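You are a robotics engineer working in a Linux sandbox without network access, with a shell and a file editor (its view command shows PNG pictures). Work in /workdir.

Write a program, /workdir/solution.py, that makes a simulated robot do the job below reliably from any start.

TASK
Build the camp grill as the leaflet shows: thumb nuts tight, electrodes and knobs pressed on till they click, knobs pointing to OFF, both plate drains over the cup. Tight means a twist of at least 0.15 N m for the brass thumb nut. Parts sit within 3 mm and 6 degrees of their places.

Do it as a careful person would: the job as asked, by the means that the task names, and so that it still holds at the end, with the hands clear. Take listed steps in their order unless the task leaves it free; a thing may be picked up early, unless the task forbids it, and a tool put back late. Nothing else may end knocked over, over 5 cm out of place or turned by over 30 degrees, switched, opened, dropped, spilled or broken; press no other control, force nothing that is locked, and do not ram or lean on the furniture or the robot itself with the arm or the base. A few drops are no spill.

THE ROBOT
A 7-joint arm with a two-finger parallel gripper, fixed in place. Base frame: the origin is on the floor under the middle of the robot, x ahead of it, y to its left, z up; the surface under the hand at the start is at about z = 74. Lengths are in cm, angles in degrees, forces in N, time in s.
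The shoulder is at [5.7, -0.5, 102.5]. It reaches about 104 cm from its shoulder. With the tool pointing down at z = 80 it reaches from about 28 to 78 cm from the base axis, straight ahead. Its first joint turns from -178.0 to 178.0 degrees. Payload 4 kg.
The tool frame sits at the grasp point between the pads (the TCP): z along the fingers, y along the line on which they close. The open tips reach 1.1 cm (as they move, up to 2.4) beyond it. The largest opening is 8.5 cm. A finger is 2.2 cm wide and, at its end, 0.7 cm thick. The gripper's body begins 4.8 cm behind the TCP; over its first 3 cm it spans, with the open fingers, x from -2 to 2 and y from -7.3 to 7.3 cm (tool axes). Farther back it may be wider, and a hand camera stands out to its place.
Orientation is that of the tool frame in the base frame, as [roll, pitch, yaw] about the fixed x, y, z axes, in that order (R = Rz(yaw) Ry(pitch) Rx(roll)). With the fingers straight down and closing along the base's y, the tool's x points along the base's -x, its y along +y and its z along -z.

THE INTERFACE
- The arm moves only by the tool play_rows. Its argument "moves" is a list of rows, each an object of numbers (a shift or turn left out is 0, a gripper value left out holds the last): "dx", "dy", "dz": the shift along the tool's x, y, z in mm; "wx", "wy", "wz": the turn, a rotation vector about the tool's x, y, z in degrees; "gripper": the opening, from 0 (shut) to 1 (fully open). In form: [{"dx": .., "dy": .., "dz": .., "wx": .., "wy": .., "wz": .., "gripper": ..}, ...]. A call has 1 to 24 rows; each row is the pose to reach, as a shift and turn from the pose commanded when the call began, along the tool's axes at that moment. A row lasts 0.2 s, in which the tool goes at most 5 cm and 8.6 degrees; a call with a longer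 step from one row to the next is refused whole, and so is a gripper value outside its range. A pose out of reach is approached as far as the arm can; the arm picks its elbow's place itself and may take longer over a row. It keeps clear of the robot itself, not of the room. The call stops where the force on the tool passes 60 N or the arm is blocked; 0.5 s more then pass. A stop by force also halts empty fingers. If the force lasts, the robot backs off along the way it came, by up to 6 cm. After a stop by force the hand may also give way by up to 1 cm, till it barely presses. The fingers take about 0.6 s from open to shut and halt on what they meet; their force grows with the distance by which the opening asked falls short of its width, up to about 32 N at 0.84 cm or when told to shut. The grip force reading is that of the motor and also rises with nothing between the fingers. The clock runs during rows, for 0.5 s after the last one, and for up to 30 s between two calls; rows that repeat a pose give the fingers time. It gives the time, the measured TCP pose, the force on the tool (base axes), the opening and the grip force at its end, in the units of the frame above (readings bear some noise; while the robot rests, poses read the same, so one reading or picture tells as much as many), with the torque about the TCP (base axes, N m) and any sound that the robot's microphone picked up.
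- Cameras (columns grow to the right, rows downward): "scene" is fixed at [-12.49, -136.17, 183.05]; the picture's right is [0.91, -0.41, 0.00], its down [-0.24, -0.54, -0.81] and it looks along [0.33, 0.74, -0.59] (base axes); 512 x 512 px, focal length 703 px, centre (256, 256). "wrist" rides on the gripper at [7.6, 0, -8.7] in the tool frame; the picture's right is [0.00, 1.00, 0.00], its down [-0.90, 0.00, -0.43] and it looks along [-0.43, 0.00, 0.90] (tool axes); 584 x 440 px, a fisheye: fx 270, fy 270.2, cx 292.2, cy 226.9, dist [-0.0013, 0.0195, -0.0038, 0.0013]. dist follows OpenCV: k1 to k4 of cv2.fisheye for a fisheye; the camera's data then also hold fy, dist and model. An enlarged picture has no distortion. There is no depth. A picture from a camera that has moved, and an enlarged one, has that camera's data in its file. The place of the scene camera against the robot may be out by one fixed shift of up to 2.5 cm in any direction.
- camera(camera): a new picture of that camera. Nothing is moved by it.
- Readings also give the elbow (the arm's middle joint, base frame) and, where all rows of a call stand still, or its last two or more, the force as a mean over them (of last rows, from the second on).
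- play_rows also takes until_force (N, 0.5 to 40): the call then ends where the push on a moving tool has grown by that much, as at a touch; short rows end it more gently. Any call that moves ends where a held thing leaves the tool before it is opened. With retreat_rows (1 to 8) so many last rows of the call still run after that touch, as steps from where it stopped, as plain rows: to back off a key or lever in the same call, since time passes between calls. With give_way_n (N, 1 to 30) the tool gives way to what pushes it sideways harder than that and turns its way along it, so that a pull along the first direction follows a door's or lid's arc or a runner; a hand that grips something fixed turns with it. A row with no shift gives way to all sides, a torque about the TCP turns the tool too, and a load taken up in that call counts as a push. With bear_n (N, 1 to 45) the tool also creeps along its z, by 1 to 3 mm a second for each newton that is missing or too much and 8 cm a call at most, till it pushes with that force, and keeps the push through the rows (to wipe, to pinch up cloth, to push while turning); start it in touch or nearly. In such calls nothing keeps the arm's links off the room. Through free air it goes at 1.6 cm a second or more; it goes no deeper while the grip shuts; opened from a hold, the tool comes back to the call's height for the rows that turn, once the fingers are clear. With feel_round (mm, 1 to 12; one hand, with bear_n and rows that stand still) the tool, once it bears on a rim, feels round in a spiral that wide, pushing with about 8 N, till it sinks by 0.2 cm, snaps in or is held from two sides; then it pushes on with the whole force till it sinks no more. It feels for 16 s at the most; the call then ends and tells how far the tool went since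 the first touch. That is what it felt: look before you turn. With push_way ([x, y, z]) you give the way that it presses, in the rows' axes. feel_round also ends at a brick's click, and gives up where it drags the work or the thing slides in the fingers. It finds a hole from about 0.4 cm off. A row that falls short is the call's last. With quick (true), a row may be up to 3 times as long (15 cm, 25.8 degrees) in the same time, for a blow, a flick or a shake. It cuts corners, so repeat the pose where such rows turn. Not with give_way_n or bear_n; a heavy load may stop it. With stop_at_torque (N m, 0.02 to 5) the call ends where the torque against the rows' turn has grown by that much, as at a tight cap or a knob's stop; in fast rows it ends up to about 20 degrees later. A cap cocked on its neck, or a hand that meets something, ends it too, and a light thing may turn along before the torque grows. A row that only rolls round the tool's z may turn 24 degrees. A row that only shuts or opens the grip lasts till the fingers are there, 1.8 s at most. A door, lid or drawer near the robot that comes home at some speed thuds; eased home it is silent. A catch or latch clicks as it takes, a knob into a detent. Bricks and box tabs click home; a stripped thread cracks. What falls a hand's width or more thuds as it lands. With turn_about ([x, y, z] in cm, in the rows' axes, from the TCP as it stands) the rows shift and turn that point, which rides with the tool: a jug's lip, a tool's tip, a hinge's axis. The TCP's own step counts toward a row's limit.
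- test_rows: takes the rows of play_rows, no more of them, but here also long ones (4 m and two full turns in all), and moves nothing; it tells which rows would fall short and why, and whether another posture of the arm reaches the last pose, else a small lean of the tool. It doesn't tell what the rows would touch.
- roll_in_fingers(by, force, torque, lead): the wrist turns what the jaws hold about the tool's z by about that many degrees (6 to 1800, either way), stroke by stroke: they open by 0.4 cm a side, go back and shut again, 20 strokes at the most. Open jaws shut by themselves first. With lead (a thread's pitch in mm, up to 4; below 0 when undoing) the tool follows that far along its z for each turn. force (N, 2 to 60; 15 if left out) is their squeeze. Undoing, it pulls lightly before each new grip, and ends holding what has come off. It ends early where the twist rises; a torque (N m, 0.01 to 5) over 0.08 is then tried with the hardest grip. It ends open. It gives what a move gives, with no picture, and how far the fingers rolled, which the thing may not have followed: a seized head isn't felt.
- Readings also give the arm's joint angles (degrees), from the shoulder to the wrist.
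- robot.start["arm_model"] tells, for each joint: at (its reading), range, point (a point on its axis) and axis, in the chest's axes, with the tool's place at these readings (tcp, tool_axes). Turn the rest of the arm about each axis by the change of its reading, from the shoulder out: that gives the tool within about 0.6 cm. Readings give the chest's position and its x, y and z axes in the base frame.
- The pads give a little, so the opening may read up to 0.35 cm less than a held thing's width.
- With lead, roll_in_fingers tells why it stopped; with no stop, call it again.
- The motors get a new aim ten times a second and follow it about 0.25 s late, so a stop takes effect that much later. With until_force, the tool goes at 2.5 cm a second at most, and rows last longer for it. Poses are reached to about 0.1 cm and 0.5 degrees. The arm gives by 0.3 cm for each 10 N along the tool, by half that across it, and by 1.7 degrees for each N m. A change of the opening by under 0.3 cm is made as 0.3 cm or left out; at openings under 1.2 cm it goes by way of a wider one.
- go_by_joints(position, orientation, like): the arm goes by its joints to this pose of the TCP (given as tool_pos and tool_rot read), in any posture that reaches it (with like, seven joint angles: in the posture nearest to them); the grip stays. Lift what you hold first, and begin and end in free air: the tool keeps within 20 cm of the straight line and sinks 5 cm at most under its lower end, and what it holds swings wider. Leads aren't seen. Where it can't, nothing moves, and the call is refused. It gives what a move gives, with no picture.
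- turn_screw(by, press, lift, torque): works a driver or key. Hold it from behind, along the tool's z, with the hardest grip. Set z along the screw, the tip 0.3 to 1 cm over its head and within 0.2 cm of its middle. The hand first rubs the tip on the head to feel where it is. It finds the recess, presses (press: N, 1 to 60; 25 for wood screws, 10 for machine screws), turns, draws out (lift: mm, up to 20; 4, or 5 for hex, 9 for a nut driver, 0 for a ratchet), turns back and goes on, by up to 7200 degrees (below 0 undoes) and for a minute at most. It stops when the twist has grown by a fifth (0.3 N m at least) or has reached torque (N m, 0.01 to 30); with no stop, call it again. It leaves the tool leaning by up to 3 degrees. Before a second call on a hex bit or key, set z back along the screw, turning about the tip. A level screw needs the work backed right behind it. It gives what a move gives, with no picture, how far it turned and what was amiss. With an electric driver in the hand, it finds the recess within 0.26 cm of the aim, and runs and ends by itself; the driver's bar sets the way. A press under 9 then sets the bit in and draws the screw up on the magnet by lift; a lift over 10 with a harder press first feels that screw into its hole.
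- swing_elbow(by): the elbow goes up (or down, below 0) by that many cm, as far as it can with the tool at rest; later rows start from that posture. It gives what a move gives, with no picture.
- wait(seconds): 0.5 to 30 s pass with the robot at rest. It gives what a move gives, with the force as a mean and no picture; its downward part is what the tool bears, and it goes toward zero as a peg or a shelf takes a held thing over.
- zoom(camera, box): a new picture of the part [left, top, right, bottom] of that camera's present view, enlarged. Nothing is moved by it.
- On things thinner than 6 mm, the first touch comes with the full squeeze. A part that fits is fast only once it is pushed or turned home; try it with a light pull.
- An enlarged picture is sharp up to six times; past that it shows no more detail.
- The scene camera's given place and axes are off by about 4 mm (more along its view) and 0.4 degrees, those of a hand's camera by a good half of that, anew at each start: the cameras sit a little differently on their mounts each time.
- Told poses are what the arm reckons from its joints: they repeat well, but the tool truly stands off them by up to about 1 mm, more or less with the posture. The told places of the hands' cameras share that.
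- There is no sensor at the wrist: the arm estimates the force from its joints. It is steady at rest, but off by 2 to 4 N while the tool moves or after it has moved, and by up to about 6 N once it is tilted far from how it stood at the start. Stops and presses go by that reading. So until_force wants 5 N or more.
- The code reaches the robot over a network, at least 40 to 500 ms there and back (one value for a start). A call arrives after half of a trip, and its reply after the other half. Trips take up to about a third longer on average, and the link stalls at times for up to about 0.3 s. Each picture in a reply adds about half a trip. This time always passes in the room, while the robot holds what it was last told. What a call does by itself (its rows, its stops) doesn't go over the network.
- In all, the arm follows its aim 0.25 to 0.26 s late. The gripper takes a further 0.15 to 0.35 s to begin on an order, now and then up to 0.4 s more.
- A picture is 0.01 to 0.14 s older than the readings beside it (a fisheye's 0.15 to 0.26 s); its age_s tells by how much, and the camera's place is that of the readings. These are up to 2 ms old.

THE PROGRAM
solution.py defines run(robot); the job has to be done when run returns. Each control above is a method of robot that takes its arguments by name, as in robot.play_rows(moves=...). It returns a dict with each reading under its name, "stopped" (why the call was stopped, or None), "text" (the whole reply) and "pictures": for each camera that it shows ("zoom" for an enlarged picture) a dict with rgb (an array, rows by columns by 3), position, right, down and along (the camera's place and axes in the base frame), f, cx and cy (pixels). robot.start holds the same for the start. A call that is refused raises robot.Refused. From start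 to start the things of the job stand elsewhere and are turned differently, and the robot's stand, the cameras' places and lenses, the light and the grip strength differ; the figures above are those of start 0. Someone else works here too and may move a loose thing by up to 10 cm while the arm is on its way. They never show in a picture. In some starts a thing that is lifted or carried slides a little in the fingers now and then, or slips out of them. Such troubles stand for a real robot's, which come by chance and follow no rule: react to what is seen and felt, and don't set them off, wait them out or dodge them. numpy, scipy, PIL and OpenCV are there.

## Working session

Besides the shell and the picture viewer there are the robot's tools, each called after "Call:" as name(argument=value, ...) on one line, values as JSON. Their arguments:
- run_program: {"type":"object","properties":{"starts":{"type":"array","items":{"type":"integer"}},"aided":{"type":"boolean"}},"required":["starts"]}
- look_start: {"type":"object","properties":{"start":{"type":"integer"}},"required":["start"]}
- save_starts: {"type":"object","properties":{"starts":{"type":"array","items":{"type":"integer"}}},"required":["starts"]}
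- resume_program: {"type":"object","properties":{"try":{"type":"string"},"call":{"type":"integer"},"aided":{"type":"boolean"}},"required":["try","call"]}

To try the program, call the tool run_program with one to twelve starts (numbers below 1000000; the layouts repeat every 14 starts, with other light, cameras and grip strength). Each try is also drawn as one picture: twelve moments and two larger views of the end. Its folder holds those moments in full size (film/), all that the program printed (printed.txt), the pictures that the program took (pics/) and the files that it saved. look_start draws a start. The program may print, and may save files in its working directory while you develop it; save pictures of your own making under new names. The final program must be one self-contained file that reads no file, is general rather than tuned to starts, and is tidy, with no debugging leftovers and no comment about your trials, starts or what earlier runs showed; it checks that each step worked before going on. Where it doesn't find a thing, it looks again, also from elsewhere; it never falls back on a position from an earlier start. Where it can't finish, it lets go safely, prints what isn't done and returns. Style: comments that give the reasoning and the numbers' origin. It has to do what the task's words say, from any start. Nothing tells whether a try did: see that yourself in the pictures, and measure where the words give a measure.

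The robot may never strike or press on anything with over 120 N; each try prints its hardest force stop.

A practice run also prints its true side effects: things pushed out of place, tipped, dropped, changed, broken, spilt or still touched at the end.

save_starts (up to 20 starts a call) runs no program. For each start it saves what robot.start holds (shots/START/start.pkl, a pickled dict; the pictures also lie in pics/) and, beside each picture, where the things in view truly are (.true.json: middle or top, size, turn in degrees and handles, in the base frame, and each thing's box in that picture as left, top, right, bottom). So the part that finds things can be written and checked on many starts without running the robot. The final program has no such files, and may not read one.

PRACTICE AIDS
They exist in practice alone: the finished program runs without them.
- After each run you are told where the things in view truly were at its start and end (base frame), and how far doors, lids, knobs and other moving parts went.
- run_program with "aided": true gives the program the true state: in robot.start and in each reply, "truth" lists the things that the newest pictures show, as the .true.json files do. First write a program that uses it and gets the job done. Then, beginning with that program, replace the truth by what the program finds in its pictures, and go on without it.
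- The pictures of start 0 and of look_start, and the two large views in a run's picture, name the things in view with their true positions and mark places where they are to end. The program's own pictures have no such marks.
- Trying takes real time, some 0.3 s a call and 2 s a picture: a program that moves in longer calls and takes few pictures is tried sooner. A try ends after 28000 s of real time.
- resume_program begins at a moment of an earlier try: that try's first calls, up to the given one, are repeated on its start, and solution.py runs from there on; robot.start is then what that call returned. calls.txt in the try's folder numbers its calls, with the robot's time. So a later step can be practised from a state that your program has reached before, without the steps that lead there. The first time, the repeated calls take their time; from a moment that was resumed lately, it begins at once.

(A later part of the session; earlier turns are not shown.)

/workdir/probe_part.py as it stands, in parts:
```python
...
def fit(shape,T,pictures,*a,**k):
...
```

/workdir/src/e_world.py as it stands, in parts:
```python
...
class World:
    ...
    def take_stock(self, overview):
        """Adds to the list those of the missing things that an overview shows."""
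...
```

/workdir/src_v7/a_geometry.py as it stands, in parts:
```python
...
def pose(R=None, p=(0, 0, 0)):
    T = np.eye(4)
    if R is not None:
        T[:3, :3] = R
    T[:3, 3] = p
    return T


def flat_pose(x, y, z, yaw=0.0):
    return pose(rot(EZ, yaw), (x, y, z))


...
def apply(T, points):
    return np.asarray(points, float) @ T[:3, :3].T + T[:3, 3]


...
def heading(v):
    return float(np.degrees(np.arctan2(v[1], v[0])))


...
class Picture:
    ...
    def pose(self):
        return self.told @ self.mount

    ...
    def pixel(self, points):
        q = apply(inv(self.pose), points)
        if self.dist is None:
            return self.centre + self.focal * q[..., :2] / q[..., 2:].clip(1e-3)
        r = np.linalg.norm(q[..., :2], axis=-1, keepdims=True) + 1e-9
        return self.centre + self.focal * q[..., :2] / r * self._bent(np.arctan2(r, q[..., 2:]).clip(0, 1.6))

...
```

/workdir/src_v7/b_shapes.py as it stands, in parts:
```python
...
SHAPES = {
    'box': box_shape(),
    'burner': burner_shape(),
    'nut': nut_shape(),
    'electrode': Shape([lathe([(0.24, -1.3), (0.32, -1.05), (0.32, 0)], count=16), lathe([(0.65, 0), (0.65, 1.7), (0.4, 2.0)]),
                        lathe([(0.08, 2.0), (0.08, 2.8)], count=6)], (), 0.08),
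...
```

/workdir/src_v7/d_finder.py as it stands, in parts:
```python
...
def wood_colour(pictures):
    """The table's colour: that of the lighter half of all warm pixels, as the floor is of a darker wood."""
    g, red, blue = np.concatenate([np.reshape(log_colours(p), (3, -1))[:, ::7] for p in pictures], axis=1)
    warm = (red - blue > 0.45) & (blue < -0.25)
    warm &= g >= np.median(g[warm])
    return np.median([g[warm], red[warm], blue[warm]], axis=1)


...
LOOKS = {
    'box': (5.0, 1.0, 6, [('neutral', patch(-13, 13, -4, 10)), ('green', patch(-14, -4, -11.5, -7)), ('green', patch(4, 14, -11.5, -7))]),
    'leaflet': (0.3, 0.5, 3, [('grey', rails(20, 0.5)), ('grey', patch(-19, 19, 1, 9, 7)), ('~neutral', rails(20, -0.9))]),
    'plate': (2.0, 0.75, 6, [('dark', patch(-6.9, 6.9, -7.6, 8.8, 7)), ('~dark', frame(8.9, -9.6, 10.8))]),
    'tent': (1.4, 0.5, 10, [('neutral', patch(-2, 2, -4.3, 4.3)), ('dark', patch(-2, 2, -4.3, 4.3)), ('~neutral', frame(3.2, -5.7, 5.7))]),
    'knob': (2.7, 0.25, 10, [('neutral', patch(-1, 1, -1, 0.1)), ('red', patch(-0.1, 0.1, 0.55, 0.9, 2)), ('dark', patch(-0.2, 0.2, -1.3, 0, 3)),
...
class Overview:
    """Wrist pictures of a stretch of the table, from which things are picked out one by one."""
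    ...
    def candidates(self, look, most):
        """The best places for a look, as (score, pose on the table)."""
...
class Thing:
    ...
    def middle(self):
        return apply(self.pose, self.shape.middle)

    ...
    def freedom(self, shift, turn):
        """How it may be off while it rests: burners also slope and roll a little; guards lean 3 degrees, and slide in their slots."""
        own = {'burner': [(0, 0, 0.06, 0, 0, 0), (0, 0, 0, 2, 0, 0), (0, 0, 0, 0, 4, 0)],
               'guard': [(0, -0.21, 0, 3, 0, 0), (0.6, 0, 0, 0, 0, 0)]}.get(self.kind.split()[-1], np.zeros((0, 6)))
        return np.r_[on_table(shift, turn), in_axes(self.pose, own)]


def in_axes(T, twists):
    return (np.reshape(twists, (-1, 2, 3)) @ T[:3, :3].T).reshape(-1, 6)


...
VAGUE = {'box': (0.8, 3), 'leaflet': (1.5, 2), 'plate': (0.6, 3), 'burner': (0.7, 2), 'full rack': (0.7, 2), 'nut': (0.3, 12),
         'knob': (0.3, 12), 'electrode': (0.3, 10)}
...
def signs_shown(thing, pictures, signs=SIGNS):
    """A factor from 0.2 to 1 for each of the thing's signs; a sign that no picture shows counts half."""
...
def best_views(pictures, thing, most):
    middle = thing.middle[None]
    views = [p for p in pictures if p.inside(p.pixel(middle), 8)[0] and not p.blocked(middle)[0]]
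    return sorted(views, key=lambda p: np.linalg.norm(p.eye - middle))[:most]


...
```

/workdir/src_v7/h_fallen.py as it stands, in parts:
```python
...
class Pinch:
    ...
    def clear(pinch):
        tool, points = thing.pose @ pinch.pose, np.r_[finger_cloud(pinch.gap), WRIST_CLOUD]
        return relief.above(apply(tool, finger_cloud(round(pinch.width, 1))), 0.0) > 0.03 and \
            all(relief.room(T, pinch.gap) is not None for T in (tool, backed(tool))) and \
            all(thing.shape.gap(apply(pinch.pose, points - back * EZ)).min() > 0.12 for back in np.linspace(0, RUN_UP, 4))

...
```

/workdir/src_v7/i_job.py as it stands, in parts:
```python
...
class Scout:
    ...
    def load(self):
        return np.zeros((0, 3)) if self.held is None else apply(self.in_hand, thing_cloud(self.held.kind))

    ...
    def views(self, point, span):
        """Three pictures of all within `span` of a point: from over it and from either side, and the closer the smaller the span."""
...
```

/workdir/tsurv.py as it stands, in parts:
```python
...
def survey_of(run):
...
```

```bash
cd /workdir && awk -F'[][]' '$2>=27 && $2<=215' runs/045_start76/log.txt | grep -vE "found (tent|knob|nut|elec|cup|leaf|flat|ribbed|full|block)|truth|fits|aim|sight|in hand|cpu" | cut -c1-190
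```

```text
[27] mount (0.09 0.05 -0.31) (-0.03 -0.11 -0.03) pads (-0.18 -0.04 0.00) 0.85 box (48.21 -6.58 74.05) -89.35
[27] found burner (44.85 20.10) 178.32 0.31
[27] found burner (70.49 14.45) 4.22 0.14
[27] found cradle (75.26 16.60) 86.84 0.01
[46] found burner (70.51 14.53) -0.16 0.18
[46] found cradle (39.47 21.65) 2.43 0.01
[54] wide burner (48.44 -6.58) 0.05 (44.24 -15.24 75.85)
[54] wide burner (48.44 -6.58) 0.02 (44.30 -13.40 76.06)
[54] wide burner (48.44 -6.58) 0.00 (44.15 -15.32 75.61)
[54] wide burner (48.44 -6.58) -0.00 (43.95 -14.13 75.00)
[54] wide burner (48.44 -6.58) -0.00 (44.16 -17.34 75.19)
[54] wide burner (48.44 -6.58) -0.01 (44.51 -14.85 75.80)
[54] wide burner (48.44 -6.58) -0.01 (44.38 -14.86 75.76)
[54] wide burner (48.44 -6.58) -0.01 (44.02 -10.17 75.41)
[54] wide burner (48.44 -6.58) -0.03 (43.72 -18.50 76.69)
[54] wide burner (48.44 -6.58) -0.09 (44.71 -14.03 81.37)
[54] wide burner (48.44 -6.58) -0.10 (44.81 -13.98 82.58)
[61] wide burner (44.00 6.00) 0.27 (45.92 22.39 75.15)
[61] wide burner (44.00 6.00) 0.18 (45.92 22.78 75.10)
[61] wide burner (44.00 6.00) 0.10 (45.92 22.38 75.14)
[61] wide burner (44.00 6.00) 0.09 (45.94 22.70 74.89)
[61] wide burner (44.00 6.00) 0.09 (31.76 4.93 76.41)
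[61] wide burner (44.00 6.00) 0.07 (45.36 16.62 80.78)
[61] wide burner (44.00 6.00) 0.07 (45.91 20.95 75.00)
[61] wide burner (44.00 6.00) 0.03 (45.35 16.73 80.73)
[61] wide burner (44.00 6.00) 0.00 (45.96 21.46 74.77)
[67] examine burner 0.29 (46.04 20.89 74.56) (0.13 -1.50 -0.59) tilt 97.83
[73] examine burner 0.38 (46.05 20.48 74.67) (0.00 -0.41 0.11) tilt 98.85
[76] drawn 0.00 (26.28 46.27 78.01 0.00 0.00 0.81) (0.00 2.50 0.00) (0.00 0.00 0.00) got (0.10 2.18 -0.02) (-0.31 -0.05 0.00) t 174.10 z 76.96 F (0.00 -5.20 8.30) Tz 0.11 w 0.00  
[83] examine burner 0.40 (46.04 21.52 74.83) (-0.06 -0.04 0.17) tilt 99.83
[87] drawn 0.00 (30.51 47.29 78.37 -0.78 -19.98 147.76) (2.17 1.25 0.00) (0.00 0.00 0.00) got (2.27 1.45 -0.05) (0.27 -0.22 0.09) t 205.70 z 77.20 F (-0.40 0.70 5.50) Tz -0.06 w 0.00  
[95] examine burner 1.07 (46.70 23.82 75.56) (-0.48 1.57 0.76) tilt 1.71
[95] take fallen burner Pinch 1.80 (35.43 50.07 76.89 25.16 -16.41 -126.54) -> (43.25 43.16 76.77 -9.51 31.60 16.75) tilt 2.96
[100] down 1.40 (0.07 -0.71 1.21)
[100] TROUBLE the fingers met something on their way to the burner t 235.80 z 78.01 F (-0.40 2.70 0.00) Tz 0.02 w 2.71  S
[108] examine burner 1.15 (46.73 23.88 75.56) (0.04 0.06 0.00) tilt 2.59
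[108] take fallen burner Pinch 1.80 (35.46 50.14 76.91 25.66 -15.74 53.30) -> (1.67 69.15 76.77 -0.96 -32.99 -1.67) tilt 3.09
[113] down 0.25 (0.07 -0.08 0.24)
[114] width 1.79 29.30
[132] examine burner 1.13 (70.10 2.24 74.89) (0.10 0.24 -0.26) tilt 9.63
[132] take fallen burner Grasp 1.80 (2.29 65.02 76.91 -9.63 0.31 -1.90) -> (-18.26 45.51 80.10 0.00 0.00 -161.09) tilt 0.00
[135] down -0.05 (-0.04 -0.04 -0.05)
[136] width 1.79 30.20
[147] landed 0.01 (-0.02 -0.02) t 333.90 z 80.05 F (2.00 0.60 1.10) Tz -0.02 w 1.79  S
[151] check burner (-0.01 -0.04 0.01) (0.07 0.27 0.08) 0.70
[151] take burner (2) (28.54 44.15 77.56 -3.30 -1.05 -120.52) -> (1.80 43.06 80.09 -6.00 0.12 -1.15)
[153] inspect burner (0.10 0.16 0.00) (1.66 -0.15 1.47) 0.04
[153] TROUBLE the burner is not where it was t 343.20 z 84.51 F (0.10 0.80 0.00) Tz 0.05 w 8.51  
[163] examine burner 0.06 (48.06 22.83 74.83) (3.21 2.71 -0.72) tilt 172.37
[163] TROUBLE the burner is not where it was t 356.20 z 88.35 F (-1.40 -0.60 0.40) Tz 0.02 w 8.51  
[173] wide burner (44.85 20.13) 0.10 (31.87 16.37 75.66)
[173] wide burner (44.85 20.13) 0.01 (32.79 23.84 75.33)
[173] wide burner (44.85 20.13) 0.00 (31.67 26.39 75.55)
[173] wide burner (44.85 20.13) 0.00 (34.21 21.41 81.25)
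[173] wide burner (44.85 20.13) -0.02 (33.56 30.65 77.14)
[181] examine burner 0.17 (32.36 17.60 76.05) (0.49 1.23 0.39) tilt 74.54
[181] no luck the burner is not where it was
[200] found burner (70.62 14.58) 6.09 0.15
[200] found burner (88.44 -24.91) 95.29 0.11
[200] found cradle (43.93 25.51) -0.25 0.04
[200] found cradle (55.70 37.40) -8.13 0.01
[208] wide burner (36.00 10.00) 0.07 (31.76 2.27 77.00)
[208] wide burner (36.00 10.00) 0.05 (31.85 13.55 77.42)
[208] wide burner (36.00 10.00) 0.00 (32.93 2.45 81.92)
[208] wide burner (36.00 10.00) 0.00 (31.68 10.83 80.47)
[208] wide burner (36.00 10.00) 0.00 (31.69 6.53 80.56)
[208] wide burner (36.00 10.00) 0.00 (33.57 0.63 83.50)
```

```bash
cd /workdir && grep -h "found burner" runs/0*_start{6,20,34,48,62,76}/log.txt | cut -c1-80; grep -E "stroke|take nut" runs/045_start69/log.txt | cut -c1-150 | tail -16; cat tsurv3.py | head -40; ls runs/045_start76/pics | head -30 | tr '\n' ' '
```

```text
[27] found burner (44.78 20.05) 179.99 0.37
[27] found burner (72.15 14.76) 2.41 0.34
[27] found burner (72.13 14.88) 1.07 0.32
[27] found burner (44.77 20.09) 179.93 0.27
[27] found burner (71.76 14.76) 0.85 0.41
[27] found burner (44.51 19.99) -179.49 0.28
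[27] found burner (44.75 20.17) 179.61 0.36
[27] found burner (71.93 14.94) 0.99 0.34
[27] found burner (44.85 20.10) 178.32 0.31
[27] found burner (70.49 14.45) 4.22 0.14
[46] found burner (70.51 14.53) -0.16 0.18
[200] found burner (70.62 14.58) 6.09 0.15
[200] found burner (88.44 -24.91) 95.29 0.11
[197] stroke 2141.10 t 488.90 z 81.77 F (-0.50 -0.90 -0.10) Tz -0.11 w 2.09   42.70 (0.06 0.05 -0.48)
[204] stroke 2173.40 t 501.10 z 81.84 F (0.60 -1.70 0.30) Tz -0.32 w 2.09  S 4.40 (0.12 -0.08 -0.41)
[210] take nut (4 0) (1.34 87.15 76.86 -2.39 -41.93 -3.26) -> (98.99 58.39 76.86 36.66 -20.50 60.78)
[229] take nut (0) (99.77 58.85 77.40 0.00 0.00 0.00) -> (25.52 60.71 81.60 0.00 0.00 -42.26)
[250] stroke 180.10 t 608.50 z 82.21 F (-0.60 3.70 -0.10) Tz -0.03 w 2.09   40.30 (0.03 0.21 -0.02)
[254] stroke 360.40 t 620.70 z 82.17 F (0.10 4.00 0.40) Tz -0.16 w 2.09   39.60 (0.01 0.22 -0.06)
[258] stroke 540.20 t 634.80 z 82.07 F (-0.70 -0.60 0.50) Tz 0.00 w 2.09  S 39.00 (0.04 0.23 -0.16)
[265] stroke 744.40 t 650.80 z 82.10 F (-0.20 1.90 -0.70) Tz -0.02 w 2.09   30.10 (0.00 0.25 -0.13)
[269] stroke 924.50 t 663.20 z 82.09 F (1.50 2.90 -0.20) Tz -0.11 w 2.09   31.60 (-0.02 0.21 -0.14)
[273] stroke 1104.50 t 676.00 z 81.98 F (0.60 2.30 -0.50) Tz -0.18 w 2.09   31.50 (0.00 0.24 -0.25)
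[277] stroke 1284.60 t 689.90 z 81.99 F (0.20 4.80 -0.10) Tz -0.20 w 2.09   31.30 (-0.03 0.19 -0.24)
[281] stroke 1400.90 t 702.10 z 81.95 F (-1.00 1.60 0.30) Tz -0.11 w 2.09  S 15.30 (-0.08 0.11 -0.28)
[288] stroke 1604.70 t 716.50 z 81.86 F (0.40 3.50 0.60) Tz -0.18 w 2.09   33.40 (0.03 0.22 -0.37)
[292] stroke 1785.00 t 728.50 z 81.83 F (1.10 3.00 0.20) Tz -0.13 w 2.09   34.70 (0.04 0.19 -0.40)
[296] stroke 1964.90 t 740.30 z 81.82 F (0.00 3.20 0.20) Tz -0.35 w 2.09   34.60 (0.04 0.24 -0.41)
[303] stroke 2169.10 t 757.60 z 81.78 F (0.80 2.80 0.90) Tz -0.10 w 2.09   39.50 (0.05 0.20 -0.45)
from tsurv import *
runs=[r.split('/')[-1] for r in sorted(glob.glob('runs/03[56]_start*'))+sorted(glob.glob('runs/02[567]_start*'))] if len(sys.argv)<3 else sys.argv[2:]
runs=runs[int(sys.argv[1])::2] if sys.argv[1]!='a' else runs
_rec=dev.recognise; OUT=[]
def rec2(O,look,count):
    if look in ('plate','knob','burner','electrode','nut'):
        f=_rec(O,look,count+2); s=''
        for sc,th in f:
            d=min([np.linalg.norm(th.middle[:2]-apply(t.pose,SHAPES[t.kind].middle)[:2]) for t in W0.things if t.kind==th.kind])
            s+=f"{'*' if d<1.5 else ' '}{sc*100:.0f}"
        OUT.append(look[:3]+s)
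    return _rec(O,look,count)
dev.recognise=rec2; dev.log=lambda *a:None
for run in runs:
    try: pics,box=survey_of(run)
    except Exception as e: continue
    L=int(run.split('start')[1])%14; OUT.clear()
    W0=pickle.load(open(f'W{L}.pkl','rb'))
    wood=wood_colour(pics); O=Overview(pics,(-40,-100),(120,110),box[2,3],wood)
    W=World(Thing('box',box),wood,O); W.take_stock(O); print(run[-2:],' | '.join(OUT),[k for k in KIT if W.lacks(k)],flush=True)
000_scene.json 000_scene.png 000_wrist.json 000_wrist.png 004_wrist.json 004_wrist.png 006_wrist.json 006_wrist.png 008_wrist.json 008_wrist.png 011_wrist.json 011_wrist.png 013_wrist.json 013_wrist.png 015_wrist.json 015_wrist.png 018_wrist.json 018_wrist.png 020_wrist.json 020_wrist.png 023_zoom.json 023_zoom.png 026_zoom.json 026_zoom.png 029_zoom.json 029_zoom.png 032_zoom.json 032_zoom.png 034_zoom.json 034_zoom.png grep: runs/0*_start6/log.txt: No such file or directory
```

```bash
cd /workdir && cat src/d_finder.py; sed -n 143,196p src/e_world.py
```

```text
# ---------------------------------------------------------------- finding things by colour, in views laid flat

def ramp(x, low, high):
    return np.clip((x - low) / (high - low), 0, 1)


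def outline_of(picture, solids, T):
    """A mask of the pixels that these solids cover."""
    mask = np.zeros(picture.rgb.shape[:2], np.uint8)
    for solid in solids:
        ends = solid.corners[:, None], solid.corners[None]
        points = np.concatenate([(ends[0] + (ends[1] - ends[0]) * t).reshape(-1, 3) for t in (0.25, 0.5, 1)]) \
            if len(solid.corners) <= 12 else solid.corners
        cv2.fillConvexPoly(mask, cv2.convexHull(picture.pixel(apply(T, points)).clip(-3000, 3000).astype(np.int32)), 1)
    return mask


def covered_by(picture, shape, T, margin):
    """A mask of the pixels within a margin of a shape, which may reach behind the camera; every third ray is tested."""
    rows, columns = np.indices(picture.rgb.shape[:2])[:, 1::3, 1::3]
    far = picture.eye + 200 * picture.ray(np.c_[columns.ravel(), rows.ravel()])
    mask = shape.hides(apply(inv(T), far), apply(inv(T), picture.eye)).reshape(rows.shape).astype(np.uint8)
    return cv2.dilate(cv2.resize(mask, picture.rgb.shape[1::-1]), np.ones((2 * margin + 1,) * 2)) > 0


def log_colours(picture):
    r, g, b = np.log(picture.rgb.astype(np.float32) + 3).transpose(2, 0, 1)
    return g, r - g, b - g


def wood_colour(pictures):
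    """The table's colour: that of the lighter half of all warm pixels, as the floor is of a darker wood."""
    g, red, blue = np.concatenate([np.reshape(log_colours(p), (3, -1))[:, ::7] for p in pictures], axis=1)
    warm = (red - blue > 0.45) & (blue < -0.25)
    warm &= g >= np.median(g[warm])
    return np.median([g[warm], red[warm], blue[warm]], axis=1)


def colours_of(picture, shown, wood):
    """Each pixel's share in a few colour classes, judged against the table's wood so that light and cast drop out.

    In logarithms against that wood, anything grey has 0.4 more blue and 0.2 less red than green,
    the box's paint 0.45 less red, brass 0.2 to 0.6 less blue, and the black plates 1.1 less of all.
    """
    g, red, blue = (a - float(b) for a, b in zip(log_colours(picture), wood))
    weight = (shown & (abs(red) < 0.08) & (abs(blue) < 0.1)) * np.exp(5 * g).clip(0, 1.5)
    near = [cv2.blur(cv2.blur(x, (81, 81)), (81, 81)) for x in (weight * g, weight)]
    light = g - near[0] / (near[1] + 0.02)
    detail = g - cv2.blur(g, (11, 11))
    neutral, brass, dim = ramp(blue, 0.13, 0.28), ramp(-blue, 0.07, 0.22) * ramp(-red, -0.3, -0.2), ramp(-light, 0.4, 0.75)
    green = ramp(-red, 0.28, 0.38) * ramp(-blue, -0.5, -0.4)
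    return {'wood': (1 - neutral) * (1 - brass) * (1 - dim) * ramp(-red, -0.16, -0.08), 'brass': brass, 'green': green,
            'neutral': neutral * (1 - green), 'grey': neutral * (1 - green) * (1 - dim), 'dark': dim * ramp(blue, 0.05, 0.2) * (1 - green),
            'white': neutral * ramp(light, -0.1, 0.12), 'red': ramp(red, 0.12, 0.35),
            'hole': ramp(-detail, 0.15, 0.5), 'shade': cv2.dilate(ramp(-cv2.blur(detail, (2, 2)), 0.04, 0.15), np.ones((3, 3))) * (1 - neutral),
            'shine': ramp(detail, 0.05, 0.3) * ramp(blue, 0.05, 0.2), 'brightness': g}


def coloured(pictures, wood):
    for picture in pictures:
        picture.colours = colours_of(picture, True, wood)
    return pictures


def patch(x0, x1, y0, y1, count=4):
    return np.array([(x, y) for x in np.linspace(x0, x1, count) for y in np.linspace(y0, y1, count)])


def frame(x, y0, y1):
    return np.array([p for p in patch(-x, x, y0, y1, 7) if abs(p[0]) == x or p[1] in (y0, y1)])


def ring(r, y=0.0):
    return circle(0, y, 0, r, 12)[:, :2]


def flanks(x, y0, y1):
    return np.array([(s * x, y) for s in (-1, 1) for y in np.linspace(y0, y1, 8)])


def rails(half, *ys):
    return np.array([(x, y) for x in np.linspace(-half, half, 12) for y in ys])


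# How each thing looks from above: the height at which to lay the views flat, the step of the search (cm, degrees),
# and regions of its own frame with the colour that they show (~ for "anything but"). The first one holds the origin.
LOOKS = {
    'box': (5.0, 1.0, 6, [('neutral', patch(-13, 13, -4, 10)), ('green', patch(-14, -4, -11.5, -7)), ('green', patch(4, 14, -11.5, -7))]),
    'leaflet': (0.3, 0.5, 3, [('grey', rails(20, 0.5)), ('grey', patch(-19, 19, 1, 9, 7)), ('~neutral', rails(20, -0.9))]),
    'plate': (2.0, 0.75, 6, [('dark', patch(-6.9, 6.9, -7.6, 8.8, 7)), ('~dark', frame(8.9, -9.6, 10.8))]),
    'tent': (1.4, 0.5, 10, [('neutral', patch(-2, 2, -4.3, 4.3)), ('dark', patch(-2, 2, -4.3, 4.3)), ('~neutral', frame(3.2, -5.7, 5.7))]),
    'knob': (2.7, 0.25, 10, [('neutral', patch(-1, 1, -1, 0.1)), ('red', patch(-0.1, 0.1, 0.55, 0.9, 2)), ('dark', patch(-0.2, 0.2, -1.3, 0, 3)),
                             ('grey', flanks(1.15, -0.5, 0.5))]),
    'burner': (1.7, 0.25, 4, [('neutral', patch(-0.3, 0.3, -5.5, 6.6, 9)), ('~neutral', flanks(1.8, -6, 6.5)), ('~neutral', patch(0, 0, 8, 8.5, 2))]),
    'cup': (3.5, 0.25, 10, [('neutral', patch(-2.4, 2.4, -1.5, 1.5)), ('~neutral', frame(3.6, -2.7, 2.7)), ('shine', frame(2.66, -1.76, 1.76))]),
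    'full rack': (8.55, 0.25, 2, [('shine', rails(4.3, 0)), ('shine', rails(4.3, RACK_PITCH)), ('shine', rails(7.2, -RACK_PITCH)),
                               ('~shine', rails(4.3, -4.4, -2.6, -0.9, 0.9, 2.6, 4.4)), ('~shine', flanks(7, 0, 0))]),
    'back guard': (8.55, 0.25, 2, [('shine', rails(7.2, 0)), ('~shine', rails(7.2, -0.9, 0.9))]),
    'side guard': (8.55, 0.25, 3, [('shine', rails(4.3, 0)), ('~shine', rails(4.3, -0.9, 0.9)), ('~shine', flanks(7, -0.1, 0.1))]),
    'block': (1.8, 0.25, 5, [('wood', patch(-1.2, 1.2, -1.2, 1.2)), ('hole', ring(0.12) + (BLOCK_HOLE_X, 0)), ('hole', ring(0.12) - (BLOCK_HOLE_X, 0)),
                             ('wood', frame(3.5, -1.3, 1.3))]),
    'cradle': (0.8, 0.5, 6, [('wood', patch(-4.4, 4.4, -5.4, 5.4, 6)), ('~shade', patch(-3, 3, -1.2, 1.2)), ('shade', frame(5.1, -6.1, 6.1)),
                             ('shade', rails(4.2, -3.5, -2.5)), ('shade', rails(4.2, 2.5, 3.5))]),
    'nut': (1.7, 0.25, 360, [('brass', ring(0.7)), ('~brass', ring(2.2)), ('~neutral', ring(0.8))]),
    'electrode': (0.9, 0.25, 15, [('white', patch(-0.3, 0.3, 0.25, 1.5)), ('~neutral', flanks(1.3, -1, 2)), ('neutral', patch(0, 0, -0.8, -0.2, 3)),
                                  ('~white', ring(2.6, 0.5))]),
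}
CELL = 0.25


class Overview:
    """Wrist pictures of a stretch of the table, from which things are picked out one by one."""

    def __init__(self, pictures, low, high, level, wood):
        self.pictures, self.low, self.level = pictures, np.array(low[:2], float), level
        self.size = np.ceil(np.subtract(high[:2], low[:2])).astype(int)
        self.shown = []
        for picture in pictures:
            rows, columns = np.indices(picture.rgb.shape[:2])
            # A fisheye picture is black beyond about 64 degrees from its axis.
            shown = np.hypot(columns - picture.centre[0], rows - picture.centre[1]) < (9 if picture.dist is None else 1.08) * picture.focal[0]
            for shape, T, _ in picture.blockers:
                shown &= ~covered_by(picture, shape, T, 3)
            self.shown.append(shown)
            picture.colours = colours_of(picture, shown, wood)
        self.area = np.ones(self.size * round(1 / CELL), bool)

    def remove(self, thing):
        """Blanks a thing that is accounted for, so that no other is found in its place."""
        for picture, shown in zip(self.pictures, self.shown):
            picture.blockers.append((thing.shape, thing.pose, 0))
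            covered = cv2.findNonZero(outline_of(picture, thing.shape.solids, thing.pose))
            if covered is not None:
                shown &= cv2.dilate(cv2.fillConvexPoly(np.zeros(shown.shape, np.uint8), cv2.convexHull(covered), 1), np.ones((5, 5))) == 0

    def flat(self, names, height):
        """Maps (x by y) of these colours at a height over the table; near and steep views count most."""
        x, y = np.meshgrid(*(a + 0.5 + np.arange(n) for a, n in zip(self.low, self.size)), indexing='ij')
        points = np.stack([x, y, np.full(x.shape, self.level + height)], -1)
        maps, total = {name: 0 for name in names}, 1e-4
        for picture, shown in zip(self.pictures, self.shown):
            pixels, weight = (cv2.resize(a.astype(np.float32), self.area.shape[::-1]) for a in
                              (picture.pixel(points), (40 / np.linalg.norm(points - picture.eye, axis=-1)) ** 8))
            weight = weight * picture.inside(pixels, 2) * (sample(shown.astype(np.uint8), pixels) > 0)
            total = total + weight
            maps = {name: maps[name] + weight * sample(picture.colours[name], pixels) for name in names}
        return {name: (maps[name] / total * self.area).astype(np.float32) for name in names}

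    def even_wood(self, share, step):
        maps = self.flat(['wood', 'brightness'], 0)
        steps = cv2.morphologyEx(cv2.blur(maps['brightness'], (3, 3)), cv2.MORPH_GRADIENT, np.ones((5, 5)))
        return ((maps['wood'] > share) & (steps < step)).astype(np.uint8)

    def table(self, middle):
        """The corners of the rectangle round the stretches of wood about a point; any that make it deeper than 80 cm are floor."""
        _, labels, stats, _ = cv2.connectedComponentsWithStats(cv2.morphologyEx(self.even_wood(0.6, 0.15), cv2.MORPH_OPEN, np.ones((9, 9))))
        large = 1 + np.flatnonzero(stats[1:, cv2.CC_STAT_AREA] > 300 / CELL ** 2)
        points = np.zeros((0, 2), np.float32)
        for more in sorted((np.float32(self.low + CELL * (np.argwhere(labels == i) + 0.5)) for i in large),
                           key=lambda more: np.linalg.norm(more - middle[:2], axis=1).min()):
            if not len(points) or (np.sort(cv2.minAreaRect(np.r_[points, more])[1]) < (80, 140)).all():
                points = np.r_[points, more]
        return cv2.boxPoints(cv2.minAreaRect(points)).astype(float)

    def keep_to(self, corners):
        """Looks no more beyond the table's corners, nor beyond the arm's reach."""
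        cells = np.rint((corners - self.low) / CELL)[:, ::-1].astype(np.int32)
        points = self.low + CELL * np.indices(self.area.shape).transpose(1, 2, 0)
        self.area = (cv2.fillConvexPoly(np.zeros(self.area.shape, np.uint8), cells, 1) > 0) & (np.linalg.norm(points, axis=-1) < 106)

    def bare_places(self):
        """Points 2 cm apart that are surely on the table, and for each whether it is plain wood for 3 cm round."""
        plain = cv2.erode(self.even_wood(0.7, 0.11), np.ones((25, 25)))
        inside = cv2.fillConvexPoly(0 * plain, cv2.convexHull(cv2.findNonZero(plain)), 1)[::8, ::8] > 0
        return lifted(self.low + 8 * CELL * np.argwhere(inside), self.level), plain[::8, ::8][inside] > 0

    def candidates(self, look, most):
        """The best places for a look, as (score, pose on the table)."""
        height, step, turn, regions = LOOKS[look]
        maps = self.flat({name.lstrip('~') for name, _ in regions}, height)
        stride = round(step / CELL)
        seeds = cv2.blur(maps[regions[0][0]], (5, 5))[::stride, ::stride]
        if look == 'block':
            seeds = seeds * cv2.dilate(maps['hole'], np.ones((19, 19)))
        places = np.argwhere(seeds > 0.25 * seeds.max() + 0.01) * stride
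        if not len(places):
            return []
        yaws = np.arange(0, 360, turn)
        scores = np.ones((len(places), len(yaws)), np.float32)
        for name, points in regions:
            offsets = np.array([points @ rot(EZ, yaw)[:2, :2].T for yaw in yaws]) / CELL
            live = np.nonzero(scores > 0.3 * scores.max())
            mean = np.concatenate([sample(maps[name.lstrip('~')], (places[i, None] + offsets[j])[..., ::-1]).mean(1) for i, j in
                                   zip(*(np.array_split(k, 1 + len(k) // 30000) for k in live))])
            kept = scores[live] * (1 - mean if name[0] == '~' else mean)
            scores[:] = 0
            scores[live] = kept
            if not kept.any():
                return []
        best, found = scores.max(1), []
        while len(found) < most and best.max() > 0:
            i = best.argmax()
            found.append((float(best[i]), flat_pose(*(self.low + CELL * (places[i] + 0.5)), self.level, yaws[scores[i].argmax()])))
            apart = (places - places[i]) * CELL @ found[-1][1][:2, :2]
            best[(np.abs(apart) < np.abs(regions[0][1]).max(0) + 1.8).all(1)] = 0
        return found


# ---------------------------------------------------------------- from a likely place to a thing with a pose

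class Thing:
    def __init__(self, kind, T):
        self.kind, self.shape, self.pose = kind, SHAPES[kind], T
        self.placed = False
        self.fallen = False  # it may lie any way
        self.mishaps = 0
        self.parts = [self]

    @property
    def middle(self):
        return apply(self.pose, self.shape.middle)

    @property
    def corners(self):
        return apply(self.pose, self.shape.corners)

    def freedom(self, shift, turn):
        """How it may be off while it rests: burners also slope and roll a little; guards lean 3 degrees, and slide in their slots."""
        own = {'burner': [(0, 0, 0.06, 0, 0, 0), (0, 0, 0, 2, 0, 0), (0, 0, 0, 0, 4, 0)],
               'guard': [(0, -0.21, 0, 3, 0, 0), (0.6, 0, 0, 0, 0, 0)]}.get(self.kind.split()[-1], np.zeros((0, 6)))
        return np.r_[on_table(shift, turn), in_axes(self.pose, own)]


def in_axes(T, twists):
    return (np.reshape(twists, (-1, 2, 3)) @ T[:3, :3].T).reshape(-1, 6)


LYING = pose(rot(EX, -90), (0, 0, 0.65))  # an electrode on its side, pin along y
HALF_TURNS = [flat_pose(0, 0, 0, yaw) for yaw in (0, 180)]
IN_RACK = [('rack', np.eye(4))] + [(kind, flat_pose(0, i * RACK_PITCH, RACK_FLOOR))
                                   for i, kind in ((-1, 'back guard'), (0, 'side guard'), (1, 'side guard'))]

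# What a look may turn out to be: kinds with their poses in the look's frame.
READINGS = {
    'plate': [(kind, flat_pose(0, 0.6, 0, yaw) @ flat_pose(0, -0.6, 0)) for kind in ('flat plate', 'ribbed plate') for yaw in (0, 90, 180, 270)],
    'full rack': [('full rack', turn) for turn in HALF_TURNS],
    'back guard': [('back guard', flat_pose(0, 0, RACK_FLOOR))],
    'side guard': [('side guard', flat_pose(0, 0, RACK_FLOOR))],
    'burner': [('burner', flat_pose(0, 0.3, 0) @ turn @ rest) for turn in HALF_TURNS for rest in (flat_pose(0, 0, 0.9), pose(rot(EX, 4), (0, 0, 1.5)))],
    'nut': [('nut', flat_pose(0, 0, 0, yaw)) for yaw in (0, 30)],
    'electrode': [('electrode', flat_pose(0, 0.9, 0) @ turn @ flat_pose(0, -0.9, 0) @ LYING) for turn in HALF_TURNS],
}
# How far a look's place and turn may be off (cm, degrees): long things slide along their look.
VAGUE = {'box': (0.8, 3), 'leaflet': (1.5, 2), 'plate': (0.6, 3), 'burner': (0.7, 2), 'full rack': (0.7, 2), 'nut': (0.3, 12),
         'knob': (0.3, 12), 'electrode': (0.3, 10)}
OUTLINE = {'plate': lambda p: (np.abs(p[:, 2] - 1.3) > 0.25) | (np.abs(p[:, 0]) > 6.2) | (p[:, 1] < -7)}  # all but the faint ribs


def lifted(points, z):
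    return np.c_[points, np.full(len(points), z)]


# Small spots that tell a thing's front from its back, and the plates apart: drain lip, brass ring, pointer, shank.
SIGNS = {
    'flat plate': [('dark', lifted(patch(5.3, 6.7, -9.2, -8.7), 1.12))],
    'ribbed plate': [('dark', lifted(patch(-6.7, -5.3, -9.2, -8.7), 1.12))],
    'burner': [('~neutral', lifted(patch(-0.2, 0.2, -6.8, -6.45), 0.92)), ('neutral', lifted(flanks(0.7, 4.4, 6.4), 0.22))],
    'knob': [('red', lifted(patch(-0.08, 0.08, 0.55, 0.95), 2.77))],
    'electrode': [('neutral', lifted(patch(-0.1, 0.1, -0.34, -0.34), -0.6)), ('neutral', lifted(patch(-0.1, 0.1, -0.34, -0.34), -0.9)),
                  ('~neutral', lifted(flanks(0.35, -0.1, -0.1), 2.5))],
}


def signs_shown(thing, pictures, signs=SIGNS):
    """A factor from 0.2 to 1 for each of the thing's signs; a sign that no picture shows counts half."""
    factor = 1.0
    for name, spots in signs.get(thing.kind, ()):
        seen, points = [0.5], apply(thing.pose, spots)
        for picture in pictures:
            pixels = picture.pixel(points)
            free = picture.inside(pixels) & ~picture.blocked(points) & ~thing.shape.hides(spots, apply(inv(thing.pose), picture.eye))
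            seen += list(sample(picture.colours[name.lstrip('~')], pixels[None])[0][free])
        factor *= 0.2 + 0.8 * (1 - np.mean(seen) if name[0] == '~' else np.mean(seen))
    if 'plate' in thing.kind:
        # The ribs are faint: from afar a fifth of their edges show, against a thirtieth by chance on the flat plate.
        ribs = ramp(support([Edges(SHAPES['ribbed plate'], thing.pose, p, 0, 900, lambda q: ~OUTLINE['plate'](q)) for p in pictures[:3]]), 0.04, 0.13)
        factor *= 0.3 + 0.7 * (ribs if thing.kind == 'ribbed plate' else 1 - ribs)
    return factor


def best_views(pictures, thing, most):
    middle = thing.middle[None]
    views = [p for p in pictures if p.inside(p.pixel(middle), 8)[0] and not p.blocked(middle)[0]]
    return sorted(views, key=lambda p: np.linalg.norm(p.eye - middle))[:most]


def recognise(overview, look, count):
    """The best `count` things with this look, by their colours and by how their edges fit, each with its score."""
    found = []
    for colour, T in overview.candidates(look, count + 2):
        if len(found) >= count and colour < 0.5 * found[count - 1][2]:
            break
        tried = []
        for kind, rest in READINGS.get(look, [(look, np.eye(4))]):
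            thing = Thing(kind, T @ rest)
            views = best_views(overview.pictures, thing, 4)
            thing.pose, shown = fit(thing.shape, thing.pose, views[:3], thing.freedom(*VAGUE.get(look, (0.4, 5))), keep=OUTLINE.get(look))
            tried.append((shown * signs_shown(thing, views), shown, thing))
        with_signs, shown, thing = max(tried, key=lambda x: x[0])
        # From afar, an electrode's thin shank hardly shows: it may choose between the readings, but not speak against both.
        found.append(((shown if look == 'electrode' else with_signs) * np.sqrt(colour), thing, colour))
    chosen = []
    for score, thing, _ in sorted(found, key=lambda x: -x[0]):
        if all(np.linalg.norm((thing.middle - other.middle)[:2]) > 1.5 for _, other in chosen):
            chosen.append((score, thing))
    return chosen[:count]
    def take_stock(self, overview):
        """Adds to the list those of the missing things that an overview shows."""
        overview.keep_to(self.table)
        for thing in self.things:
            if thing.kind not in ('rack', 'cradle'):
                overview.remove(thing)
        for kind in filter(self.lacks, KIT):
            look = 'plate' if 'plate' in kind else 'full rack' if kind == 'back guard' and self.lacks('side guard') == 2 else kind
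            found = recognise(overview, look, (2 if look == 'plate' else self.lacks(kind)) + bool(self.misses))
            for score, thing in sorted(((score * 0.6 ** self.doubt(thing), thing) for score, thing in found), key=lambda x: -x[0]):
                log('found', thing.kind, thing.pose[:2, 3], heading(thing.pose[:3, 0]), score)
                if score > LIKELY[look] and self.lacks(kind if look == 'full rack' else thing.kind):
                    overview.remove(thing)
                    if look == 'full rack':
                        self.things = [t for t in self.things if t.kind != 'rack'] + [Thing(part, thing.pose @ T) for part, T in IN_RACK]
                    else:
                        self.things.append(thing)


def lowered(path, relief, points, load):
    """The same way, no higher than need be, lest a slip end in a long fall. 4 cm still clears any loose part that is not on the maps."""
    heights = np.array([T[2, 3] for T in path])
    spare = [0] + [min(relief.above(apply(T, points), 1.6) - 1.7, apply(T, load)[:, 2].min() - relief.level - 4) for T in path[1:-1]] + [0]
    steps = np.arange(len(path))
    needed = (heights - spare - 0.8 * np.abs(steps[:, None] - steps)).max(1)  # with ramps up to what is high
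    return [shifted(T, by * EZ) for T, by in zip(path, np.minimum(needed - heights, 0))]


def route(model, relief, start, goal, opening, load):
    """Finely spaced poses from start to goal: up, round the robot and down, as low and as direct as is clear.

    load holds the points of a carried thing in the tool frame.
    """
    a, b = model.polar(start), model.polar(goal)
    points = np.r_[WRIST_CLOUD, finger_cloud(round(opening, 1))[::6], load]
    # Near its ends the way may be as tight as the ends themselves are.
    ends = [(T, min(1.5, relief.above(apply(T, points), 1.6)) - 0.1) for T in (start, goal)]
    far = max(a[1], b[1])
    radii = [far] + [r for r in (far - 3, 64, 52, 42) if 40 < r < far]
    # Close to the robot the hand cannot go high, so the way may also have to slant outward.
    ways = itertools.product((0, 1.5, 3, 6, 10, 15, 22), radii, [0] + [r for r in (33, 40) if r > min(a[1], b[1])])
    for rise, radius, inner in sorted(ways, key=lambda x: x[0] + (far - x[1]) / 2 + x[2] / 10):
        tops = [np.r_[v[0], max(inner, min(v[1], radius)), max(a[2], b[2]) + rise, v[3:]] for v in (a, b)]
        for top in tops:
            top[3:5] *= 1 if radius > min(60, far - 1) else 0.4
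        stops = [a, *tops, b]
        path = [start] + [model.from_polar(u + (v - u) * t) for u, v in zip(stops, stops[1:])
                          for t in np.linspace(0, 1, int(np.abs((v - u) / [2, 1.5, 1.5, 3, 3, 6]).max()) + 2)[1:]]
        path = lowered(path, relief, points, load) if len(load) else path
        least = min(0, model.ease(start), model.ease(goal)) - 1
        if all(model.ease(T) > least and relief.above(apply(T, points), 1.6) >
               min([1.5] + [gap for end, gap in ends if np.linalg.norm((T - end)[:2, 3]) < 1]) for T in path):
            return path
    raise Trouble('there is no clear way')
```

```bash
cd /workdir && cat tsurv.py | head -30; cat > t.py <<'EOF'
from tsurv import *
run='045_start76'
pics,box=survey_of(run)
wood=wood_colour(pics); O=Overview(pics,(-40,-100),(120,110),box[2,3],wood)
th=Thing('burner',flat_pose(72,14.6,box[2,3]+.9,1))
print([ (round(s,2),T[:2,3],heading(T[:3,0])) for s,T in O.candidates('burner',4)])
ims=[]
for p in best_views(pics,th,3):
    u,v=p.pixel(th.middle[None])[0].astype(int)
    a=cv2.resize(p.rgb[max(v-50,0):v+50,max(u-50,0):u+50,::-1],(400,400),interpolation=cv2.INTER_CUBIC)
    n=cv2.resize((255*p.colours['neutral'][max(v-50,0):v+50,max(u-50,0):u+50]).astype(np.uint8),(400,400))
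    ims.append(np.concatenate([a,cv2.cvtColor(n,8)],0))
cv2.imwrite('pics/m.jpg',np.concatenate(ims,1))
for d in (-1.5,-1,-.5,0,.5):
    t=Thing('burner',th.pose@flat_pose(0,d,0)); views=best_views(pics,t,4)
    t.pose,sh=fit(t.shape,t.pose,views[:3],t.freedom(.7,2)); print(d,t.pose[:2,3],sh,signs_shown(t,views))
EOF
PYTHONPATH=.:$PYTHONPATH python3 t.py
```

```text
from dev import *
import re,dev
def survey_of(run):
    fs=sorted(glob.glob(f'/workdir/runs/{run}/pics/*.png')); log=[l for l in open(f'/workdir/runs/{run}/log.txt') if "mount" in l][0]
    v=[float(x) for x in re.findall(r'-?\d+\.\d+',log)]
    mount=pose(Rotation.from_rotvec(v[3:6],degrees=True).as_matrix(),v[:3]); box=flat_pose(*v[-4:])
    pics=[]; cam=None
    for f in fs[2:]:
        p=load(f,mount)
        if 'zoom' in f and len(pics)>=8 and not glob.glob(f'/workdir/runs/{run}/zs'): break
        pics.append(p)
    first=load(f'/workdir/runs/{run}/pics/000_wrist.png')
    camera=pose(np.array([[0,1,0],[-.9,0,-.43],[-.43,0,.9]]).T,(7.6,0,-8.7))
    for p in pics: p.blockers=[(hand_shape(8.5),p.told@inv(camera),.08)]
    return pics,box
if __name__=='__main__':
    ims=[]
    for run,pts in (('036_start44',[(77.7,-11.1),(29.4,-33.1)]),('036_start43',[(73.1,28.8),(119.4,21),(102.1,3.65)]),('035_start41',[(75.5,2.2),(113.6,32.5),(84.5,.1)]),('035_start38',[(72.9,-37.9)])):
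        pics,box=survey_of(run)
        for q in pts:
            q=np.array([[*q,74.6]]); vs=sorted([p for p in pics if p.inside(p.pixel(q),20)[0] and not p.blocked(q)[0]],key=lambda p:np.linalg.norm(p.eye-q))[:3]
            row=[]
            for p in vs:
                u,v=p.pixel(q)[0].astype(int); im=cv2.resize(p.rgb[v-20:v+20,u-20:u+20,::-1],(160,160),interpolation=cv2.INTER_CUBIC)
                cv2.putText(im,f'{run[-2:]} {np.linalg.norm(p.eye-q):.0f}',(2,14),0,.5,(0,0,255),1); row.append(im)
            ims+=row+[np.zeros((160,160,3),np.uint8)]*(3-len(row))
    tile(ims,9,'pics/el.png')
[(0.99, array([44.625, 20.125]), 180.0), (0.94, array([71.375, 14.375]), 0.0), (0.75, array([70.125, 67.625]), 0.0), (0.73, array([-14.625,   9.375]), 124.0)]
-1.5 [70.615 13.517] 0.2764665094199414 0.5265044460880015
-1 [72.115 13.823] 0.29307343732684593 0.7730053066910372
-0.5 [72.064 14.705] 0.3417059561423357 0.8137685226501592
0 [72.063 14.712] 0.34138331613780487 0.8150568407512464
0.5 [72.063 14.719] 0.34189299004238055 0.8136515121516033
```

View /workdir/pics/m.jpg

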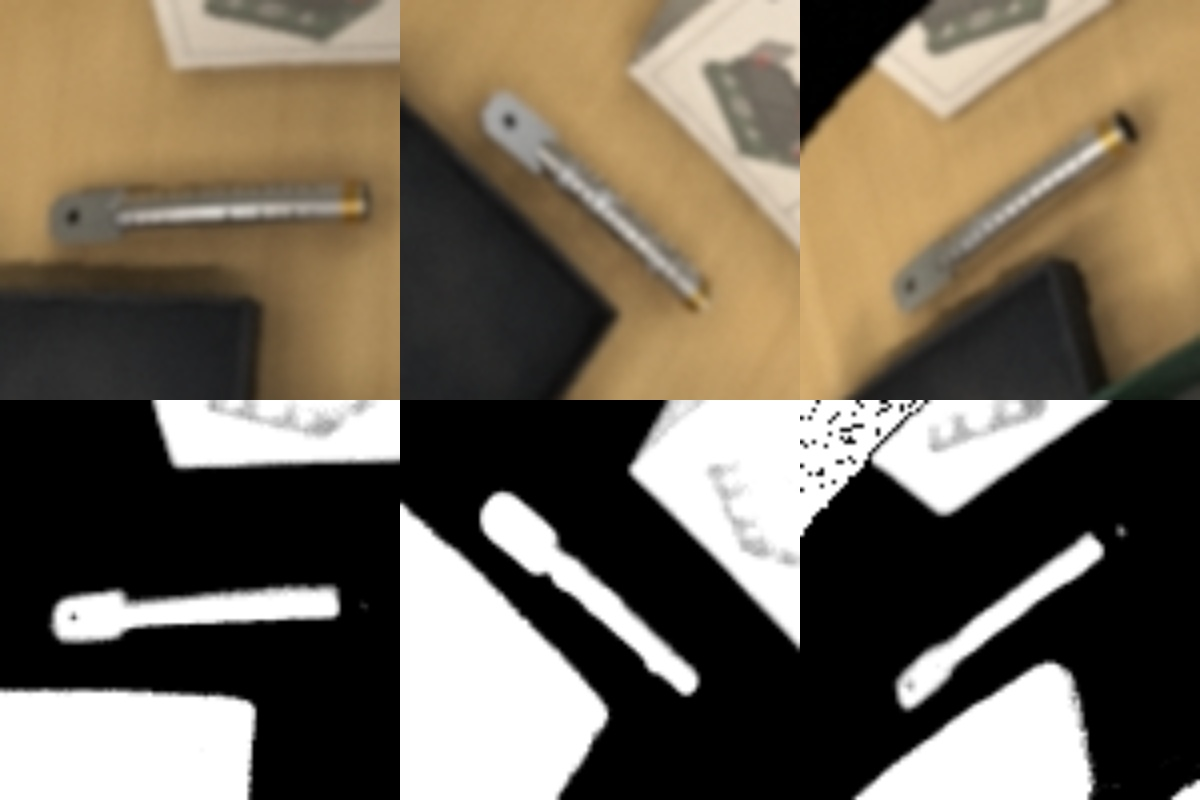

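```bash
cd /workdir && cat > tsurv4.py <<'EOF'
from tsurv import *
runs=[r.split('/')[-1] for p in ('035','036','037','039','045') for r in sorted(glob.glob(f'runs/{p}_start*'))][int(sys.argv[1])::2]
_rec=dev.recognise; OUT=[]
_free=Thing.freedom
class Done(Exception): pass
def rec2(O,look,count):
    if look=='burner':
        for h,side in ((1.7,.7),(1.3,.7),(1.3,.35)):
            LOOKS['burner']=(h,)+LOOKS['burner'][1:]; VAGUE['burner']=(side,2)
            Thing.freedom=lambda s,a,b: np.r_[_free(s,a,b),in_axes(s.pose,[(0,np.sqrt(.49-side**2+1e-6),0,0,0,0)])]
            f=_rec(O,look,3); s=''
            for sc,th in f:
                d=min([np.linalg.norm(th.middle[:2]-apply(t.pose,SHAPES[t.kind].middle)[:2]) for t in W0.things if t.kind==th.kind])
                s+=f" {sc*100:2.0f}" + (f"({d:.1f})" if d<3 else '(xxx)')
            OUT.append(s.ljust(25))
        Thing.freedom=_free
        raise Done
    return _rec(O,look,count)
dev.recognise=rec2; dev.log=lambda *a:None
for run in runs:
    try: pics,box=survey_of(run)
    except Exception as e: continue
    L=int(run.split('start')[1])%14; OUT.clear()
    W0=pickle.load(open(f'W{L}.pkl','rb'))
    wood=wood_colour(pics); O=Overview(pics,(-40,-100),(120,110),box[2,3],wood)
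    try: W=World(Thing('box',box),wood,O); W.take_stock(O)
    except Done: print(run[-2:],' | '.join(OUT),flush=True)
EOF
export PYTHONPATH=.:$PYTHONPATH; (python3 tsurv4.py 0 > /tmp/a.txt 2>&1 &  python3 tsurv4.py 1 > /tmp/b.txt 2>&1; wait); sort /tmp/a.txt /tmp/b.txt
```

```text
Still running in the background as job /tmp/bash_jobs.1000/0502915aded7 (pid 13522).
```

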